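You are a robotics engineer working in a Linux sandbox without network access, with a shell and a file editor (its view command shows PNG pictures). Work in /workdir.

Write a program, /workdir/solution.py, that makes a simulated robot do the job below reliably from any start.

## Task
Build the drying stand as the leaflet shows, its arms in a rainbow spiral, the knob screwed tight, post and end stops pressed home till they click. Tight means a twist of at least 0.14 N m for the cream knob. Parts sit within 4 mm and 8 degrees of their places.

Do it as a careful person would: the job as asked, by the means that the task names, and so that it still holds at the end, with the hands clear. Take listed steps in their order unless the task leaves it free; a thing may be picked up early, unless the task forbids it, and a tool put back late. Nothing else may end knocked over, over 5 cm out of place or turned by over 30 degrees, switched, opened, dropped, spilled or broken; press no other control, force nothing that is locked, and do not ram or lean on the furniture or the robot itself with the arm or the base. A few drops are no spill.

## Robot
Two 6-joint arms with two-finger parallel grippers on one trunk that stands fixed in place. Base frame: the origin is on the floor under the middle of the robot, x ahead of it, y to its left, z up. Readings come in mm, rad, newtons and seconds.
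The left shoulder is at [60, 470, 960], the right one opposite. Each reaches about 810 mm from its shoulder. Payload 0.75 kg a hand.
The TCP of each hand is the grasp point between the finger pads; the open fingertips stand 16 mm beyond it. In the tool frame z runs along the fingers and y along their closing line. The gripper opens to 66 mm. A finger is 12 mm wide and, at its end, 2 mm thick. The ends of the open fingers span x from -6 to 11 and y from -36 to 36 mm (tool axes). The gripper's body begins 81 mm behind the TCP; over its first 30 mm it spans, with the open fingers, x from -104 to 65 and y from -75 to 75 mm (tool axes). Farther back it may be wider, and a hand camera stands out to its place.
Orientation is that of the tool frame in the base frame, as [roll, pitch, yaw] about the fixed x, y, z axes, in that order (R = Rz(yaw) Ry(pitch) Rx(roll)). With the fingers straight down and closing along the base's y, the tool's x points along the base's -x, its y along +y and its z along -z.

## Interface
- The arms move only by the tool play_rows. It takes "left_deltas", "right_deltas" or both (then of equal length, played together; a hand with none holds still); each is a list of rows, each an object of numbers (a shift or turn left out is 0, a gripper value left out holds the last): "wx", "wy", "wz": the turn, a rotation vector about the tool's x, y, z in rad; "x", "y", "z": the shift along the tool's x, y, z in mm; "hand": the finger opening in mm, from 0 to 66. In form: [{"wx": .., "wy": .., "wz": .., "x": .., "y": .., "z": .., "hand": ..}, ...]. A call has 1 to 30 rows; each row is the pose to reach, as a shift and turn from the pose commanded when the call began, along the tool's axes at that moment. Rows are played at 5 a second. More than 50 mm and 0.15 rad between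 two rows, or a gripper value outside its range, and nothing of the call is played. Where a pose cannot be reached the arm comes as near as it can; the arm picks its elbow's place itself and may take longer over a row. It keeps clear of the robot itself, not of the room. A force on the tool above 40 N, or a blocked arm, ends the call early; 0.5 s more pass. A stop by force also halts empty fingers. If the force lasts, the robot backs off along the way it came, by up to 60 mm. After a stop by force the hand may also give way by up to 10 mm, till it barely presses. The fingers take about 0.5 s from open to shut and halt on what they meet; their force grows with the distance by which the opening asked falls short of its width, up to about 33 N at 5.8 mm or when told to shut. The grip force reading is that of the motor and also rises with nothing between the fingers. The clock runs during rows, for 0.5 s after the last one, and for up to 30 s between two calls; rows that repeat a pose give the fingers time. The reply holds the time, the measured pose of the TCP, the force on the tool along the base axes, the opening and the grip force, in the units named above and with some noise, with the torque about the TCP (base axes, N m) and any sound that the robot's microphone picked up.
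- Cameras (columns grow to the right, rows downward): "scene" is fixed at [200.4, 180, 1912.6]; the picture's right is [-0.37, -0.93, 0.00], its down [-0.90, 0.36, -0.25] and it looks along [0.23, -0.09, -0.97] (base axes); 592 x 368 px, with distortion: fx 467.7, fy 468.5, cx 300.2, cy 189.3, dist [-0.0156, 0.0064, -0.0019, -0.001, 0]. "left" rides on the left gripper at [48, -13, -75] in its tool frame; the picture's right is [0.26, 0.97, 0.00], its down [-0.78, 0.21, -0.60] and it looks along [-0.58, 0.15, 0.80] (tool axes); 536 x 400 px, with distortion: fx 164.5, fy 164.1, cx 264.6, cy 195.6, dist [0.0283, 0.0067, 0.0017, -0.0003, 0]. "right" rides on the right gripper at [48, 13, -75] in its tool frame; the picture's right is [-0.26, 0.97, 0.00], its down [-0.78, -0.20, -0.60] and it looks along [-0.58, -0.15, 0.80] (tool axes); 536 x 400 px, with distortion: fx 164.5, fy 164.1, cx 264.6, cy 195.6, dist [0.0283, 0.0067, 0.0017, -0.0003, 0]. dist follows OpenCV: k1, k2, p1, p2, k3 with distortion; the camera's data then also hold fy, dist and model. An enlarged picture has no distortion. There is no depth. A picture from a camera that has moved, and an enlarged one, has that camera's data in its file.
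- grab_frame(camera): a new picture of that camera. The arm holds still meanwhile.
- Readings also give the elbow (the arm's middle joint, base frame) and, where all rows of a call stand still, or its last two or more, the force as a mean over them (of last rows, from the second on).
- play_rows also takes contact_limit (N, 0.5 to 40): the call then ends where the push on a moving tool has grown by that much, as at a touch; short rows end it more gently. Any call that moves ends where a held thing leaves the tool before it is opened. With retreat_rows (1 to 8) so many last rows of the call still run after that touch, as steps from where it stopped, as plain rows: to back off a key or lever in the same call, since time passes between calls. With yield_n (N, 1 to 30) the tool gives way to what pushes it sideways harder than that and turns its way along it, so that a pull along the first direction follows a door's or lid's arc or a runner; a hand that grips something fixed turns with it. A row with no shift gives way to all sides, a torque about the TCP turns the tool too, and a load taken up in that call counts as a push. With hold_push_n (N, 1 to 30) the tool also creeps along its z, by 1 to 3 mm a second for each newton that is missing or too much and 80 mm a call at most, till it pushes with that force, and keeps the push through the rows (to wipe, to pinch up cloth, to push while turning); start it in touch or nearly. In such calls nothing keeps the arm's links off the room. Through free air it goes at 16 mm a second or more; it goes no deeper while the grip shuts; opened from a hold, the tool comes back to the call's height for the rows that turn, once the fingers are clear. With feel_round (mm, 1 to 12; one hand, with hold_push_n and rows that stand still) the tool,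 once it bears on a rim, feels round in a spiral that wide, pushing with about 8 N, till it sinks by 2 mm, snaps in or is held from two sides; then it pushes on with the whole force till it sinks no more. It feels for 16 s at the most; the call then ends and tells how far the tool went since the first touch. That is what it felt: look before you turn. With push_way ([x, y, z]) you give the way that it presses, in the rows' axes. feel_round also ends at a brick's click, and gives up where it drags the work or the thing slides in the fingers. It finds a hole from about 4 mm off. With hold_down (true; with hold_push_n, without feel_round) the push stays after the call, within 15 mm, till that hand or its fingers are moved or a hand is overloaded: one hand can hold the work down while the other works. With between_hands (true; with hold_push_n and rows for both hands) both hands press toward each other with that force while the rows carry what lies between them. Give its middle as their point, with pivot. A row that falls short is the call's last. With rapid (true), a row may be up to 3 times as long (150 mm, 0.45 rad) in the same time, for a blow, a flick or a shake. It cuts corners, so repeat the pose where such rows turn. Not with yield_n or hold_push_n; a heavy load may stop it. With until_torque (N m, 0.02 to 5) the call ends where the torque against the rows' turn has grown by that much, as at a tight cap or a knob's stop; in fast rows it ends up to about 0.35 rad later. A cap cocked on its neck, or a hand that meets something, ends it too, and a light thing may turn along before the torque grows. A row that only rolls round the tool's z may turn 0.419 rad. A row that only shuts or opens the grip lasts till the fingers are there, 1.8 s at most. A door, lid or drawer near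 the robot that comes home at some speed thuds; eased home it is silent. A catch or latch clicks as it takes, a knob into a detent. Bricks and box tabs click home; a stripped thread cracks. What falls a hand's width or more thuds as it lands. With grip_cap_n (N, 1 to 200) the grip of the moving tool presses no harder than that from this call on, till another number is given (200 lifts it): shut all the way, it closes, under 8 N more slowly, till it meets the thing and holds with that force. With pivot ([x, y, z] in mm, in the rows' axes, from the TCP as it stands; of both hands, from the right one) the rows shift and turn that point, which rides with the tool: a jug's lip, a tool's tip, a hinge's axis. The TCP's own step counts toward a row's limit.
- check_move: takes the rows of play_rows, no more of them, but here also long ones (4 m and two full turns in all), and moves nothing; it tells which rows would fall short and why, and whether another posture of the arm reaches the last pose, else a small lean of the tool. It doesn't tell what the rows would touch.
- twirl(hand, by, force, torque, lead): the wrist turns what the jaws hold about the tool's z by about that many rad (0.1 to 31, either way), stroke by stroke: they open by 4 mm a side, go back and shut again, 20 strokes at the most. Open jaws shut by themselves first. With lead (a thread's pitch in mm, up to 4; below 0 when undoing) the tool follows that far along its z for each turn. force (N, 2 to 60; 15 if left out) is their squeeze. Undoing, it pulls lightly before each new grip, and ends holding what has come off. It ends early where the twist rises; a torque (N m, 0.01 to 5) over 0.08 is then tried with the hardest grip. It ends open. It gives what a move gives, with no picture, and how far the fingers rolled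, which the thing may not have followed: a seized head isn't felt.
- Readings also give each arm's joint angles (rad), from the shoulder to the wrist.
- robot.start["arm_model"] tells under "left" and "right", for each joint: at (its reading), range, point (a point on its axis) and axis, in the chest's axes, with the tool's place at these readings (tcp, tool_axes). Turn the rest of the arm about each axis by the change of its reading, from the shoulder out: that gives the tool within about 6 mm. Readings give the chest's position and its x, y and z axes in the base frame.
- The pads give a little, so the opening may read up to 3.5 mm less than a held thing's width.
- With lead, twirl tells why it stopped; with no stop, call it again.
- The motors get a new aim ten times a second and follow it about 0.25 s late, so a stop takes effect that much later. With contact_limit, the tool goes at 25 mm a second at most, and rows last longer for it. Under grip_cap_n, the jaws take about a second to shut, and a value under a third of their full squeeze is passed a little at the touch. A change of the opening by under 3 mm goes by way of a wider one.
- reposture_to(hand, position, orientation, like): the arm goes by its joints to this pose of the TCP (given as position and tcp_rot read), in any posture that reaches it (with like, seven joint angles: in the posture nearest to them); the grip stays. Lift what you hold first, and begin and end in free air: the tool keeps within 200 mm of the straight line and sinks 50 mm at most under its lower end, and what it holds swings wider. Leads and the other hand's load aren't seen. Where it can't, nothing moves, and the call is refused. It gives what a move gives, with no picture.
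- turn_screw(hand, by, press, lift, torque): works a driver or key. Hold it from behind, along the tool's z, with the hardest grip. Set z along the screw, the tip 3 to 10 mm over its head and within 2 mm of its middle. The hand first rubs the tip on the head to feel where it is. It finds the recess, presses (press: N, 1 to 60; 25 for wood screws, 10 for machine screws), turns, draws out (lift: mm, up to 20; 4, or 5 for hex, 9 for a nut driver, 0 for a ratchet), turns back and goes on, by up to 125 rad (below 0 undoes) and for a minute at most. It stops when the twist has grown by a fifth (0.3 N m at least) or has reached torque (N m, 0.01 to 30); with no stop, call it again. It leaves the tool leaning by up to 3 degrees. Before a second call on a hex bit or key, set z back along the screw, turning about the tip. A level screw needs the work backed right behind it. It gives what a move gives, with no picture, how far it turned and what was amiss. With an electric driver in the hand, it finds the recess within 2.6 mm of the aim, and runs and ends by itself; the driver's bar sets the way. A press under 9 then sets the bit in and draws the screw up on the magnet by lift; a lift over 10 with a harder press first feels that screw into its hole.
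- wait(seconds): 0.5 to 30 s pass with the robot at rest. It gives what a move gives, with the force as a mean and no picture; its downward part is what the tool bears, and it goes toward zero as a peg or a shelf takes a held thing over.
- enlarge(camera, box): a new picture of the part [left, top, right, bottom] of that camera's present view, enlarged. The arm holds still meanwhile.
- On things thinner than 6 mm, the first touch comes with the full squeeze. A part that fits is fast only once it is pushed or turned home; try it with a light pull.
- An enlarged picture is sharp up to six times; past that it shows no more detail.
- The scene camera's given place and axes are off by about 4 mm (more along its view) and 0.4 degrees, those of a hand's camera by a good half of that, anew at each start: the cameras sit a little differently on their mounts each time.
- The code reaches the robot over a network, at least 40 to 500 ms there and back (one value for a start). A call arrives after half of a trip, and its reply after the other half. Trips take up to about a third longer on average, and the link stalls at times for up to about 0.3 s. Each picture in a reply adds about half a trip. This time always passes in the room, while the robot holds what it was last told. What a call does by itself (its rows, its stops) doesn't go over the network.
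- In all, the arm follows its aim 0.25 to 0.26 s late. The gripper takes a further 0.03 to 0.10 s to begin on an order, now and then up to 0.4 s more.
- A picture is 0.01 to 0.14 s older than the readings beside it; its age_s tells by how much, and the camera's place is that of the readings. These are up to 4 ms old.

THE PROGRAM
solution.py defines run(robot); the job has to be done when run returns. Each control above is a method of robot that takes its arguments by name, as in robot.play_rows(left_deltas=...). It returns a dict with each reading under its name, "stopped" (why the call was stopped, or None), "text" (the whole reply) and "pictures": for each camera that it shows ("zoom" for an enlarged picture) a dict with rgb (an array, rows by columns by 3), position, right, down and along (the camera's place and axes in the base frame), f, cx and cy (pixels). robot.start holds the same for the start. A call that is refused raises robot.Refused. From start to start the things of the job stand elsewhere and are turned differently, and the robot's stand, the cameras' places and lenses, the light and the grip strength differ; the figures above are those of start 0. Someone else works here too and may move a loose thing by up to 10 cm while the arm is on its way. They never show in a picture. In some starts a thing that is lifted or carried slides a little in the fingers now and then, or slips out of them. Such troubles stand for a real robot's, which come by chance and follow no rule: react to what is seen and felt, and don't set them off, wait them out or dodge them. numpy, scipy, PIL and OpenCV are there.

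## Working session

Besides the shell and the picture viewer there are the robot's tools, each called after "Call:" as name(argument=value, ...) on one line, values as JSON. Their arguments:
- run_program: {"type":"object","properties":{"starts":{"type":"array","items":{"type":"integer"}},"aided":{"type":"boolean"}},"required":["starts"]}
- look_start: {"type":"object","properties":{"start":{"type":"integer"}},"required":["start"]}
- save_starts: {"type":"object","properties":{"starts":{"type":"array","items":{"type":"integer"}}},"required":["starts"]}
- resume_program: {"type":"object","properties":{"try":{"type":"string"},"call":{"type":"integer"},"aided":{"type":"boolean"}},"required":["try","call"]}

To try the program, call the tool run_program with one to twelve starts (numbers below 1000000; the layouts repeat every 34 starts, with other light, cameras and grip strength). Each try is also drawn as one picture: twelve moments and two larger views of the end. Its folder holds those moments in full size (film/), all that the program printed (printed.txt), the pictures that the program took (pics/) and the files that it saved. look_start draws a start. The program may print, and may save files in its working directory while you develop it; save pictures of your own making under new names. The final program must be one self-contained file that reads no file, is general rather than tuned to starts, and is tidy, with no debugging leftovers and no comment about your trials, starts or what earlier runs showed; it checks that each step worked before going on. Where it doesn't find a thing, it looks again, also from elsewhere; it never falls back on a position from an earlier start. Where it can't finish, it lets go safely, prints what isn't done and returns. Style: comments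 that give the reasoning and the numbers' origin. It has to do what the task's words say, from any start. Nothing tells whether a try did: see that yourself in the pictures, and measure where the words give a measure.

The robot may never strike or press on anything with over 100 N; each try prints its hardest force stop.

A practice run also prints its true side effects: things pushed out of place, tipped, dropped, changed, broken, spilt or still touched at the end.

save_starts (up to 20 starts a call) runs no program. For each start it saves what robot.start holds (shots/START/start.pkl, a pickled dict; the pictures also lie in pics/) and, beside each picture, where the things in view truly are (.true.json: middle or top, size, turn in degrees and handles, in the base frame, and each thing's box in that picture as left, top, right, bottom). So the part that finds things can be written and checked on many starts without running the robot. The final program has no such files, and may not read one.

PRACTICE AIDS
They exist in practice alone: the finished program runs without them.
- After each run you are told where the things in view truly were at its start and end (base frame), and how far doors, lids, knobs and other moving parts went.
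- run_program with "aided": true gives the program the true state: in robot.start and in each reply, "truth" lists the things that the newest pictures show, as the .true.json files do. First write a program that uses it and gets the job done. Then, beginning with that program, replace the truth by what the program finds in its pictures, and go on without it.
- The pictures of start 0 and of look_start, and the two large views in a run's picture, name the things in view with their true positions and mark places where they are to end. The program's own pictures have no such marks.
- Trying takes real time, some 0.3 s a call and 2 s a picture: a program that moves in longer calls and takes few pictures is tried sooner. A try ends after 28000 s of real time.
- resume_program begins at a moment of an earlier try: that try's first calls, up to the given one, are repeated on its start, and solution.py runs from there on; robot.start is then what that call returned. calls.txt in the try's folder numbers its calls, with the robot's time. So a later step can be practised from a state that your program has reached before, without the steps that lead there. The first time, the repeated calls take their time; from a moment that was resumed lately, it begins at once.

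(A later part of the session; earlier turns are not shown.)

```bash
cd /workdir; ls; wc -l src/*.py dev/*.py; cat src/a_geometry.py src/b_arm.py
```

```text
dev
mont.py
pics
runs
shots
solution.py
src
start0
   76 src/a_geometry.py
  161 src/b_arm.py
  165 src/c_shapes.py
  163 src/d_views.py
  160 src/e_finding.py
  157 src/f_world.py
   63 dev/kin.py
   41 dev/shapes0.py
    9 dev/t1.py
   23 dev/t10.py
   16 dev/t11.py
   14 dev/t12.py
   16 dev/t13.py
    7 dev/t14.py
    9 dev/t15.py
   11 dev/t16.py
   19 dev/t17.py
   16 dev/t2.py
    8 dev/t3.py
   60 dev/t4.py
   17 dev/t5.py
   72 dev/t6.py
   16 dev/t7.py
   10 dev/t8.py
   30 dev/t9.py
   26 dev/tools.py
  258 dev/vis.py
 1623 total
import functools
import itertools

import cv2
import numpy as np
from scipy.optimize import linear_sum_assignment
from scipy.spatial import ConvexHull
from scipy.spatial.distance import cdist
from scipy.spatial.transform import Rotation

DEG = np.pi / 180
UP = np.array([0.0, 0.0, 1.0])


class Trouble(Exception):
    """A step did not work out; the caller looks again and tries anew."""


# ------------------------------------------------------------------ poses
# A pose is a 4 x 4 matrix (mm). These helpers also take stacks of poses.

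def turn(axis, angle):
    """The pose that turns about x (0), y (1) or z (2)."""
    angle = np.asarray(angle, float)
    pose = np.tile(np.eye(4), angle.shape + (1, 1))
    i, j = (axis + 1) % 3, (axis + 2) % 3
    pose[..., i, i] = pose[..., j, j] = np.cos(angle)
    pose[..., j, i] = np.sin(angle)
    pose[..., i, j] = -np.sin(angle)
    return pose


def shift(x=0.0, y=0.0, z=0.0):
    pose = np.tile(np.eye(4), np.broadcast(x, y, z).shape + (1, 1))
    pose[..., 0, 3], pose[..., 1, 3], pose[..., 2, 3] = x, y, z
    return pose


def inv(pose):
    back = np.swapaxes(pose, -1, -2).copy()
    back[..., 3, :3] = 0
    back[..., :3, 3] = -(back[..., :3, :3] @ pose[..., :3, 3:])[..., 0]
    return back


def carry(pose, points):
    """Points given in the pose's own frame, in the outer frame."""
    return np.atleast_2d(points) @ np.swapaxes(pose[..., :3, :3], -1, -2) + pose[..., None, :3, 3]


def twist(six):
    """The pose for a shift and a rotation vector."""
    pose = shift(*six[:3])
    pose[:3, :3] = cv2.Rodrigues(np.array(six[3:], float))[0]
    return pose


def untwist(pose):
    return np.r_[pose[:3, 3], Rotation.from_matrix(pose[:3, :3]).as_rotvec()]


def heading(pose):
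    return np.arctan2(pose[1, 0], pose[0, 0])


def lean(pose):
    return np.arccos(np.clip(pose[2, 2], -1, 1))


def wrap(angle, period=2 * np.pi):
    return (angle + period / 2) % period - period / 2


def pointing(bearing, tilt, roll=0.0):
    """Fingers down, then swung by tilt towards the bearing. With no roll, the camera is behind them."""
    return turn(2, bearing) @ turn(1, np.pi - np.asarray(tilt)) @ turn(2, roll)
from a_geometry import *

# -------------------------------------------------------------------- arms
# Link lengths and joint ranges are those of robot.start["arm_model"]. The left arm counts
# three of its joints the other way round; here both are counted like the right one.
SHOULDER = {"left": np.array([60.0, 470.0, 960.0]), "right": np.array([60.0, -470.0, 960.0])}
SENSE = {"left": np.array([-1, 1, 1, -1, 1, -1]), "right": np.ones(6)}
UPPER_ARM, FOREARM, HAND_LENGTH = np.array([60.0, 300.0]), 300.0, 199.8
# Kept some degrees inside the ranges. The wrist stays bent: straight, it has no sideways motion.
LOWEST = np.array([-100, -70, 22, -165, 16, -165]) * DEG
HIGHEST = np.array([100, 66, 165, 165, 120, 165]) * DEG
# A joint rests behind its aim by its friction, and below it by its sag for each 300 mm of
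# lever that the hand's weight has on it (rad; the aim less the reading, moving either way).
FRICTION = np.array([4.0, 9.5, 7.0, 2.0, 2.0, 4.5]) / 1000
SAG = np.array([0.0, 11.5, 9.0, 0.0, 0.0, 0.0]) / 1000
# Spread of what the readings miss: joint zeros, the base's place and tilt, the camera's
# mount, and the links' bending under the hand's weight.
ERROR_SPREAD = np.r_[[0.03] * 6, [2.0] * 3, [0.012] * 2, [2.5] * 3, [0.004] * 3, [0.006] * 4]


def links(q):
    """The frames of the six joints and of the TCP, seen from the shoulder."""
    q = np.moveaxis(q, -1, 0)
    frames = [turn(2, q[0])]
    for step in (turn(1, q[1]), shift(UPPER_ARM[0], 0, UPPER_ARM[1]) @ turn(1, q[2] - np.pi / 2),
                 shift(FOREARM) @ turn(0, q[3]), turn(1, q[4]), turn(0, q[5]),
                 shift(HAND_LENGTH) @ turn(1, np.pi / 2)):
        frames.append(frames[-1] @ step)
    return frames


def jacobian(q, point):
    """How a point of the tool moves (rows 0 to 2) and the tool turns (3 to 5) with each joint."""
    frames = links(q)
    place = carry(frames[6], point)[..., 0, :]
    axes = np.stack([f[..., :3, i] for f, i in zip(frames, (2, 1, 1, 0, 1, 0))], -1)
    arms = np.stack([place - f[..., :3, 3] for f in frames[:6]], -1)
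    return np.concatenate([np.cross(axes, arms, axis=-2), axes], -2)


def levers(q):
    """The lever of the hand's weight on each joint, in units of 300 mm."""
    return jacobian(q, [-12.0, 0.0, -130.0])[..., 2, :] / 300


def joints_for(pose, branch=1):
    """Joint angles for poses seen from the shoulder; NaN where they are out of reach."""
    wrist = pose[..., :3, 3] - HAND_LENGTH * pose[..., :3, 2]
    far, upper = np.linalg.norm(wrist, axis=-1), np.linalg.norm(UPPER_ARM)
    crank = np.arctan2(*UPPER_ARM)
    with np.errstate(invalid="ignore"):
        at_shoulder = np.arccos((upper ** 2 + far ** 2 - FOREARM ** 2) / (2 * upper * far))
        at_elbow = np.arccos((upper ** 2 + FOREARM ** 2 - far ** 2) / (2 * upper * FOREARM))
    q0 = np.arctan2(wrist[..., 1], wrist[..., 0])
    q1 = np.arctan2(np.hypot(wrist[..., 0], wrist[..., 1]), wrist[..., 2]) - at_shoulder - crank
    q2 = np.pi - at_elbow + crank
    m = inv(turn(2, q0) @ turn(1, q1 + q2 - np.pi / 2)) @ pose @ turn(1, -np.pi / 2)
    return np.stack([q0, q1, q2, np.arctan2(branch * m[..., 1, 0], -branch * m[..., 2, 0]),
                     branch * np.arccos(np.clip(m[..., 0, 0], -1, 1)),
                     np.arctan2(branch * m[..., 0, 1], branch * m[..., 0, 2])], -1)


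def between(a, b, pace=1.0):
    """Joint angles from a to b, in rows within the 50 mm and 0.15 rad that a row may have."""
    fine = a + np.linspace(0, 1, 21)[:, None] * (b - a)
    poses = links(fine)[6]
    steps = np.array([untwist(p) for p in inv(poses[:-1]) @ poses[1:]])
    rows = 20 * max(np.linalg.norm(steps[:, :3], axis=1).max() / 42,
                    np.linalg.norm(steps[:, 3:], axis=1).max() / 0.13)
    count = max(int(np.ceil(rows / pace)), 1)
    return a + np.arange(1, count + 1)[:, None] / count * (b - a)


class Arm:
    """One arm: its readings, what they miss (errors), and moves that allow for its soft joints."""

    def __init__(self, robot, side):
        self.robot, self.side = robot, side
        self.errors = np.zeros(len(ERROR_SPREAD))
        self.bias = np.zeros(6)
        self.read(robot.start)
        self.aim, self.aim_known = self.q.copy(), False
        self.mount = inv(self.as_read) @ camera_pose(robot.start["pictures"][side])

    def read(self, reply):
        side = self.side
        self.as_read = shift(*reply[side + "_position"])
        self.as_read[:3, :3] = Rotation.from_euler("xyz", reply[side + "_tcp_rot"]).as_matrix()
        # The pose is given more finely than the joint angles are.
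        rough = np.delete(reply[side + "_joint angles"], 2) * SENSE[side]
        fine = joints_for(shift(*-SHOULDER[side]) @ self.as_read, 1 if rough[4] > 0 else -1)
        self.q = fine if np.all(np.abs(fine - rough) < 0.02) else rough
        self.opening = reply[side + "_opening"]
        self.force = np.array(reply.get(side + "_mean force", reply[side + "_force"]))
        self.moment = np.array(reply[side + "_moment"])
        self.said = reply.get("text", "")

    def base(self, errors):
        return shift(*SHOULDER[self.side]) @ twist(np.r_[errors[6:11], 0])

    def tool(self, q=None, errors=None):
        """Where the tool truly is at these readings."""
        q = self.q if q is None else q
        errors = self.errors if errors is None else errors
        return self.base(errors) @ links(q + errors[:6] + np.r_[0, errors[17:], 0] * levers(q))[6]

    def lens(self, errors=None):
        """The camera in the tool's frame."""
        return twist((self.errors if errors is None else errors)[11:17]) @ self.mount

    def solve(self, pose):
        """The readings at which the tool truly has this pose; NaN where it can't."""
        q = joints_for(inv(self.base(self.errors)) @ pose) - self.errors[:6]
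        q = q - np.r_[0, self.errors[17:], 0] * levers(q)
        return np.where(((q >= LOWEST) & (q <= HIGHEST)).all(-1, keepdims=True), q, np.nan)

    def rest(self, q):
        """The aim about which the joints rest at q."""
        return q + SAG * levers(q) + self.bias

    def rows(self, aims, opening=None):
        steps = inv(links(self.aim)[6]) @ links(np.atleast_2d(aims))[6]
        rows = [dict(zip(("x", "y", "z", "wx", "wy", "wz"), map(float, untwist(s)))) for s in steps]
        if opening is not None:
            rows[0]["hand"] = float(opening)
        return rows

    def play(self, aims, opening=None, **options):
        """Give the motors these aims, one a row. Returns why the rows were stopped, or None."""
        aims = np.atleast_2d(aims)
        for first in range(0, len(aims), 30):
            part = aims[first:first + 30]
            reply = self.robot.play_rows(**{self.side + "_deltas": self.rows(part, opening)}, **options)
            if self.played(reply, part[-1]):
                return reply["stopped"] or "the arm fell short"
        return None

    def played(self, reply, aim):
        """Take in a reply. After a stop the robot has dropped the aim for one near the arm."""
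        self.read(reply)
        cut = bool(reply["stopped"]) or np.abs(self.q - aim)[:3].max() > 0.2
        self.aim = self.rest(self.q) if cut else aim.copy()
        self.aim_known &= not cut
        return cut

    def reposture(self, q):
        """A move to a pose given outright, after which the aim is known again."""
        pose = shift(*SHOULDER[self.side]) @ links(q)[6]
        reply = self.robot.reposture_to(
            hand=self.side, position=pose[:3, 3].tolist(),
            orientation=Rotation.from_matrix(pose[:3, :3]).as_euler("xyz").tolist(),
            like=np.insert(q * SENSE[self.side], 2, 0).tolist())
        self.bias[:], self.aim_known = 0, True
        self.played(reply, q)


def camera_pose(picture):
    pose = shift(*picture["position"])
    u, _, v = np.linalg.svd(np.c_[picture["right"], picture["down"], picture["along"]])
    pose[:3, :3] = u @ v
    return pose
```

```bash
cd /workdir; cat src/c_shapes.py src/d_views.py
```

```text
from b_arm import *

# ------------------------------------------------------------------ shapes


class Shape:
    """What a thing looks like: its sharp edges, its round sides, and solids that hide what is behind."""

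    def __init__(self):
        self.edges = np.zeros((0, 13))  # point, tangent, the normals of both faces, hollow or not
        self.sides, self.solids = [], []

    def add_edge(self, points, tangent, normal_a, normal_b, hollow=False):
        columns = [np.broadcast_to(v, points.shape) for v in (points, tangent, normal_a, normal_b)]
        self.edges = np.r_[self.edges, np.c_[(*columns, np.full(len(points), float(hollow)))]]

    def line(self, a, b, normal_a=UP, normal_b=UP, step=1.2):
        a, b = np.array(a, float), np.array(b, float)
        length = np.linalg.norm(b - a)
        count = int(np.clip(length / step, 2, 120))
        self.add_edge(a + np.outer((np.arange(count) + 0.5) / count, b - a), (b - a) / length,
                      normal_a, normal_b)
        return self

    def solid(self, corners, inset=0.15):
        """A convex solid, a little inside the true one so that it doesn't hide its own edges."""
        planes = np.unique(ConvexHull(corners).equations.round(4), axis=0)
        self.solids.append((planes[:, :3], planes[:, 3] + inset, np.array(corners, float)))
        return self

    def turned(self, profile, x=0.0, hexagon=False, smooth=(), solid=True):
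        """A round body or a hexagon with a flat facing x. The profile (radius, height) runs
        outwards, up and inwards; its ends only give normals, and smooth names corners with no edge."""
        profile = np.array(profile, float)
        runs = np.diff(profile, axis=0)
        normals = np.c_[runs[:, 1], -runs[:, 0]] / np.linalg.norm(runs, axis=1)[:, None]
        middle = np.array([x, 0.0, 0.0])

        def swept(pair, angle):
            return np.stack(np.broadcast_arrays(pair[0] * np.cos(angle), pair[0] * np.sin(angle), pair[1]), -1)

        flats = np.arange(6) * 60 * DEG
        corners = profile / [np.cos(30 * DEG), 1]
        for i in set(range(1, len(profile) - 1)) - set(smooth):
            if hexagon:
                for a in flats:
                    self.line(swept(corners[i], a - 30 * DEG), swept(corners[i], a + 30 * DEG),
                              swept(normals[i - 1], a), swept(normals[i], a))
            else:
                a = np.linspace(0, 2 * np.pi, int(np.clip(7 * profile[i, 0], 24, 160)), endpoint=False)
                hollow = runs[i - 1, 0] * runs[i, 1] < runs[i - 1, 1] * runs[i, 0]
                self.add_edge(middle + swept(profile[i], a), swept((1, 0), a + np.pi / 2),
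                              swept(normals[i - 1], a), swept(normals[i], a), hollow)
        for i in np.nonzero(runs[:, 1] > 1.3)[0]:
            if hexagon:
                for a in flats:
                    self.line(swept(corners[i], a + 30 * DEG), swept(corners[i + 1], a + 30 * DEG),
                              swept(normals[i], a), swept(normals[i], a + 60 * DEG))
                rings = [swept(p, flats + 30 * DEG) for p in corners[i:i + 2]]
            else:
                self.sides.append((middle, profile[i], profile[i + 1]))
                rings = [middle + swept(p, np.arange(16) * np.pi / 8) for p in profile[i:i + 2]]
            if solid:
                self.solid(np.concatenate(rings))
        return self

    def outline(self, eye):
        """Points and tangents of the edges that face the eye, all in the shape's own frame."""
        sight = eye - self.edges[:, :3]
        sight /= np.linalg.norm(sight, axis=1)[:, None]
        facing = np.stack([(sight * self.edges[:, k:k + 3]).sum(1) for k in (6, 9)])
        seen = np.where(self.edges[:, 12] > 0, facing.min(0) > 0.05, facing.max(0) > 0.02)
        rows = [self.edges[seen, :6]]
        for middle, low, high in self.sides:
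            e = eye - middle
            slope = (high[0] - low[0]) / (high[1] - low[1])
            ratio = (low[0] + slope * (e[2] - low[1])) / max(np.hypot(e[0], e[1]), 1e-6)
            if abs(ratio) < 0.98:
                count = max(int(high[1] - low[1]), 1)
                for a in np.arctan2(e[1], e[0]) + np.array([-1, 1]) * np.arccos(ratio):
                    start, end = (middle + [r * np.cos(a), r * np.sin(a), z] for r, z in (low, high))
                    rows.append(np.c_[start + np.outer((np.arange(count) + 0.5) / count, end - start),
                                      np.tile((end - start) / np.linalg.norm(end - start), (count, 1))])
        rows = np.concatenate(rows)
        rows = rows[~self.hides(rows[:, :3], eye)]
        return rows[:, :3], rows[:, 3:]

    def hides(self, points, eye):
        hidden = np.zeros(len(points), bool)
        for normals, offsets, _ in self.solids:
            height = points @ normals.T + offsets
            rise = normals @ eye + offsets - height
            with np.errstate(divide="ignore", invalid="ignore"):
                crossing = -height / rise
            enters = np.where(rise < 0, crossing, 0).max(1, initial=0)
            hidden |= enters < np.where(rise >= 0, crossing, 1).min(1, initial=1)
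        return hidden

    def middle(self):
        return (self.edges[:, :3].min(0) + self.edges[:, :3].max(0)) / 2

    def radius(self):
        return np.linalg.norm(self.edges[:, :3] - self.middle, axis=1).max()


def box(low, high):
    return np.array(list(itertools.product(*zip(low, high))), float)


def fingers_shape(opening):
    """The fingers in the tool's frame, 1 mm larger than they are except at the pads."""
    shape = Shape()
    for sections in ([(17.5, -7.5, 8.5, 3.2), (-30, -22, 16.5, 22.5), (-40, -25, 18.5, 24)],
                     [(-36, -25, 17, 24), (-41, -26, 24.5, 25), (-49, -28, 28, 25.5),
                      (-57, -24, 25, 25.5), (-76, -19, 22, 25.5)]):
        # The pads slope by 4 degrees: shut, only the tips touch.
        corners = np.array([(x, opening / 2 + y, z) for z, back, front, thick in sections
                            for x in (back, front) for y in (0.06 * (16 - z) - 0.3, thick)])
        shape.solid(corners, 0).solid(corners * [1, -1, 1], 0)
    return shape


# The kit, measured in enlarged pictures (mm). Each origin is the middle of the underside.
ARM_LENGTH, HUB_HEIGHT, PAD_HEIGHT, PEG_TOP = 114.5, 18.0, 12.6, 21.5
BOSS_HEIGHT, POST_LENGTH, STUD_START = 40.0, 214.0, 195.5
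MAT_SIZE, MAT_TOP, TABLE_TOP = np.array([360.0, 850.0]), 736.0, 730.0


def arm_shape():
    shape = Shape().turned([(0, 0), (15, 0), (15, 17.3), (14.4, 17.9), (0, 17.9)])
    shape.turned([(9, 17.9), (7.26, 17.9), (7.26, 0)], hexagon=True)
    shape.turned([(0, 0), (8.7, 0), (8.7, PAD_HEIGHT), (3.15, PAD_HEIGHT), (3.15, 19.5), (2, PEG_TOP),
                  (0, PEG_TOP)], x=ARM_LENGTH, smooth=[4])
    for side in (-1, 1):
        shape.line((16, side * 4.1, 12.1), (104, side * 4.1, 12.1), (0, side, 0), UP, step=2)
        shape.line((16, side * 4.1, 0), (104, side * 4.1, 0), (0, side, 0), -UP, step=2)
    return shape.solid(box((10, -4.1, -0.1), (107, 4.1, 12.1)))


def mat_shape():
    shape = Shape()
    corners = np.array([(-1, -1, 0), (1, -1, 0), (1, 1, 0), (-1, 1, 0)]) * np.r_[MAT_SIZE / 2, 0]
    for a, b in zip(corners, np.roll(corners, 1, axis=0)):
        shape.line(a, b)
    return shape


SHAPES = {
    "foot": Shape().turned([(0, 1.8), (70, 1.8), (70, 11.1), (19, 14), (17.06, 39), (16.06, 40), (0, 40)],
                           smooth=[3]).turned([(9, 40), (7.27, 40), (7.27, 35)], hexagon=True),
    "post": Shape().turned([(0, 0), (5.7, 0), (7, 2), (7, 189), (4.2, STUD_START), (0, STUD_START)], hexagon=True)
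                   .turned([(3.9, 194), (3.9, STUD_START), (3.9, 212.5), (2.7, POST_LENGTH), (0, POST_LENGTH)],
                           smooth=[1]),
    "dish": Shape().turned([(0, 1.9), (56, 1.9), (57, 18), (53.85, 18), (51.85, 3), (8.6, 3), (8.6, 0)],
                           smooth=[4], solid=False)
                   .solid([(54 * np.cos(a), 54 * np.sin(a), z) for a in np.arange(16) * np.pi / 8 for z in (0, 2.9)]),
    "sleeve": Shape().turned([(8.6, 5), (8.6, 0), (12.4, 0), (13, 0.6), (13, 59.4), (12.4, 60), (8.6, 60), (8.6, 55)]),
    "arm": arm_shape(),
    "collar": Shape().turned([(4.3, 3), (4.3, 0), (15, 0), (15, 8.4), (14.4, 9), (4.9, 9), (4.3, 8.4), (4.3, 5)]),
    "knob": Shape().turned([(0, 0), (17, 0), (17, 21), (15, 24), (0, 24)], smooth=[2]),
    "stop": Shape().turned([(0, 1.2), (9.5, 1.2), (9.5, 16), (8.07, 19.5), (0, 19.5)], smooth=[2]),
    "mat": mat_shape(),
}
from c_shapes import *

# ---------------------------------------------------- pictures and edge fits


class View:
    """A picture of a hand's camera, with the readings at which it was taken."""

    def __init__(self, picture, arm):
        self.arm, self.rgb, self.blurs = arm, picture["rgb"], {}
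        self.size = np.array(self.rgb.shape[1::-1])
        self.focal = np.array([picture["f"], picture.get("fy", picture["f"])])
        self.centre = np.array([picture["cx"], picture["cy"]])
        self.distortion = picture.get("dist")
        q = joints_for(shift(*-SHOULDER[arm.side]) @ camera_pose(picture) @ inv(arm.mount))
        self.q = q if np.all(np.abs(q - arm.q) < 0.03) else arm.q
        self.fingers = fingers_shape(arm.opening)

    def pose(self):
        return self.arm.tool(self.q) @ self.arm.lens()

    def pixels(self, points):
        """Where points given in the camera's frame lie in the picture."""
        x, y = np.moveaxis(points[..., :2] / np.maximum(points[..., 2:], 1e-3), -1, 0)
        if self.distortion is not None:
            k1, k2, p1, p2 = self.distortion[:4]
            x, y = np.clip(x, -3, 3), np.clip(y, -3, 3)
            r2 = x * x + y * y
            gain = 1 + k1 * r2 + k2 * r2 * r2
            x, y = (x * gain + 2 * p1 * x * y + p2 * (r2 + 2 * x * x),
                    y * gain + 2 * p2 * x * y + p1 * (r2 + 2 * y * y))
        return np.stack([x, y], -1) * self.focal + self.centre

    def within(self, pixels, border=3):
        return ((pixels > border) & (pixels < self.size - 1 - border)).all(-1)

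    def blurred(self, sigma):
        if sigma not in self.blurs:
            self.blurs[sigma] = cv2.GaussianBlur(self.rgb, (0, 0), sigma)
        return self.blurs[sigma]

    def open_area(self):
        """255 where neither a finger nor the picture's border is."""
        area = np.full(self.rgb.shape[:2], 255, np.uint8)
        for _, _, corners in self.fingers.solids:
            points = np.concatenate([corners[:, None] * (1 - t) + corners[None] * t for t in (0, 0.25, 0.5)])
            points = carry(inv(self.arm.lens()), points.reshape(-1, 3))
            pixels = np.clip(self.pixels(points[points[:, 2] > 5]), -2e4, 2e4)
            cv2.fillConvexPoly(area, cv2.convexHull(pixels.astype(np.int32)), 0)
        grow = 2 * int(self.focal[0] / 50) + 1
        return cv2.erode(area, np.ones((grow, grow), np.uint8), borderValue=0)

    def sighted(self, shape, pose, others=(), gap=3):
        """The shape's edge points that can be seen, about gap pixels apart; poses are the camera's."""
        points, tangents = shape.outline(inv(pose)[:3, 3])
        near = carry(pose, points)
        pixels = self.pixels(near)
        keep = np.nonzero((near[:, 2] > 15) & self.within(pixels))[0]
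        keep = keep[np.unique((pixels[keep] / gap).astype(int) @ [1, 10000], return_index=True)[1]]
        for other, place in [(self.fingers, inv(self.arm.lens())), *others]:
            if len(keep):
                back = inv(place)
                keep = keep[~other.hides(carry(back, near[keep]), back[:3, 3])]
        return points[keep], tangents[keep]

    def edges_across(self, pixels, normals, reach):
        """For each point the four clearest edges along its normal: their offsets and clearness (0 to 1)."""
        offsets, clearness = np.zeros((2, len(pixels), 4))
        levels = np.clip(np.ceil(np.log2(reach / 4)), 0, 4).astype(int)
        for level in np.unique(levels):
            k = levels == level
            step, sigma = ((0.5, 0.7), (0.7, 0.8), (1.0, 1.2), (2.0, 2.0), (3.0, 3.0))[level]
            count = int(4 * 2 ** level / step) + 2
            along = np.arange(-count, count + 1) * step
            lines = []
            for aside in np.array([-1, 0, 1]) * (1.5 * sigma + 0.5):
                xy = (pixels[k] + aside * normals[k, ::-1] * [1, -1])[:, None] + along[:, None] * normals[k, None]
                lines.append(cv2.remap(self.blurred(sigma), xy.astype(np.float32), None,
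                                       cv2.INTER_LINEAR if level else cv2.INTER_CUBIC,
                                       borderMode=cv2.BORDER_REPLICATE).astype(np.float32))
            profile = sum(lines) / 3
            slope = np.linalg.norm(profile[:, 2:] - profile[:, :-2], axis=2) * (sigma + 0.6) / (2 * step)
            # An edge that runs another way also changes the picture along the expected one.
            askew = np.linalg.norm(lines[0] - lines[2], axis=2)[:, 2:-2] * (sigma + 0.6) / (3 * sigma + 1)
            before, here, after = slope[:, :-2], slope[:, 1:-1], slope[:, 2:]
            peak = (here >= before) & (here > after) & (np.abs(along[2:-2]) <= reach[k, None] + step)
            clear = peak * here ** 2 / (here ** 2 + 5 ** 2 + 4 * askew ** 2)  # grain gives slopes up to 5
            place = along[2:-2] + step * np.clip(
                0.5 * (before - after) / np.minimum(before - 2 * here + after, -1e-6), -0.5, 0.5)
            best = np.argsort(-clear, axis=1)[:, :4]
            offsets[k], clearness[k] = np.take_along_axis(place, best, 1), np.take_along_axis(clear, best, 1)
        return offsets, clearness


def in_the_way(shapes, poses, i):
    """The shapes whose bounding balls may hide shape i from the camera."""
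    middles = np.array([carry(p, s.middle)[0] for s, p in zip(shapes, poses)])
    far = np.linalg.norm(middles, axis=1)
    radii = np.array([s.radius for s in shapes])
    cones = np.arcsin(np.minimum(radii / far, 1))
    apart = np.arccos(np.clip(middles @ middles[i] / far / far[i], -1, 1))
    close = (apart < cones + cones[i]) & (far - radii < far[i] + radii[i])
    return [(shapes[k], poses[k]) for k in np.nonzero(close)[0] if k != i and shapes[k].solids]


def fit(views, shapes, model, spread, search=None, rounds=6, wanted=None, start=0.0):
    """Find the numbers x for which the shapes' edges lie on those in the pictures.

    model(x) gives each shape's pose in each camera; spread is how far x may be from zero, and
    search how far the first round looks. Shapes past the first `wanted` only hide others.
    Returns x, its covariance, and for each shape the share of its points that lie on an edge
    and their number."""
    wanted = wanted or len(shapes)
    x, prior = np.zeros(len(spread)) + start, np.diag(1.0 / np.square(spread))
    search = np.asarray(spread if search is None else search)
    for done in range(rounds):
        poses = model(x)
        if done in (0, rounds // 2):
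            slopes = np.array([(model(x + e) - poses) / e.sum() for e in np.diag(spread) * 1e-3])
            sighted = [(v, i, *view.sighted(shapes[i], poses[v, i], in_the_way(shapes, poses[v], i)))
                       for v, view in enumerate(views) for i in range(wanted) if may_show(view, shapes[i], poses[v, i])]
            sighted = [s for s in sighted if len(s[2]) >= 4]
        if not sighted:
            return x, np.linalg.inv(prior), np.zeros(wanted), np.zeros(wanted)
        found = []
        for v, i, points, tangents in sighted:
            near = carry(poses[v, i], points)
            pixels = views[v].pixels(near)
            moves = (views[v].pixels(near + 0.01 * np.eye(3)[:, None]) - pixels) / 0.01
            normals = np.einsum("kpu,pk->pu", moves, tangents @ poses[v, i, :3, :3].T)[:, ::-1] * [-1, 1]
            normals /= np.linalg.norm(normals, axis=1)[:, None] + 1e-9
            across = np.einsum("kpu,pu->pk", moves, normals)
            rows = (across[:, :, None] * np.c_[points, np.ones(len(points))][:, None]).reshape(-1, 12)
            rows = rows @ slopes[:, v, i, :3].reshape(-1, 12).T
            # The band in which edges count narrows from round to round, down to 0.7 pixels.
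            band = 0.7 + np.linalg.norm(rows * search, axis=1) * 0.5 ** done * (done < rounds - 1)
            found.append((rows, band, np.full(len(rows), i),
                          *views[v].edges_across(pixels, normals, np.minimum(2.5 * band + 1, 60))))
        rows, band, owner, offsets, clearness = (np.concatenate(a) for a in zip(*found))
        step = np.zeros(len(x))
        for narrowing in (1, 0.9, 0.8, 0.7, 0.6, 0.6):
            width = np.maximum(band * narrowing, 0.7)
            votes = clearness * np.exp(-0.5 * ((offsets - (rows @ step)[:, None]) / width[:, None]) ** 2)
            total = votes.sum(1)
            weight = total / (total + 0.15) / (0.6 ** 2 + (width - 0.7) ** 2)
            information = prior + rows.T @ (rows * weight[:, None])
            step = np.linalg.solve(information,
                                   rows.T @ (weight * (votes * offsets).sum(1) / (total + 1e-9)) - prior @ x)
        x = x + step
    hits = (clearness * np.exp(-0.5 * (offsets - (rows @ step)[:, None]) ** 2)).max(1)
    counts = np.bincount(owner, minlength=wanted)
    return x, np.linalg.inv(information), np.bincount(owner, hits, wanted) / np.maximum(counts, 1), counts


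def may_show(view, shape, pose):
    """Is the shape's bounding ball in the picture, and near enough for 2.5 mm a pixel?"""
    middle = carry(pose, shape.middle)[0]
    if np.linalg.norm(middle) < 1.5 * shape.radius:
        return True
    margin = 2 * shape.radius * view.focal[0] / max(middle[2], 1)
    return (-shape.radius < middle[2] < 2.5 * view.focal[0] + shape.radius
            and view.within(view.pixels(middle), -margin))
```

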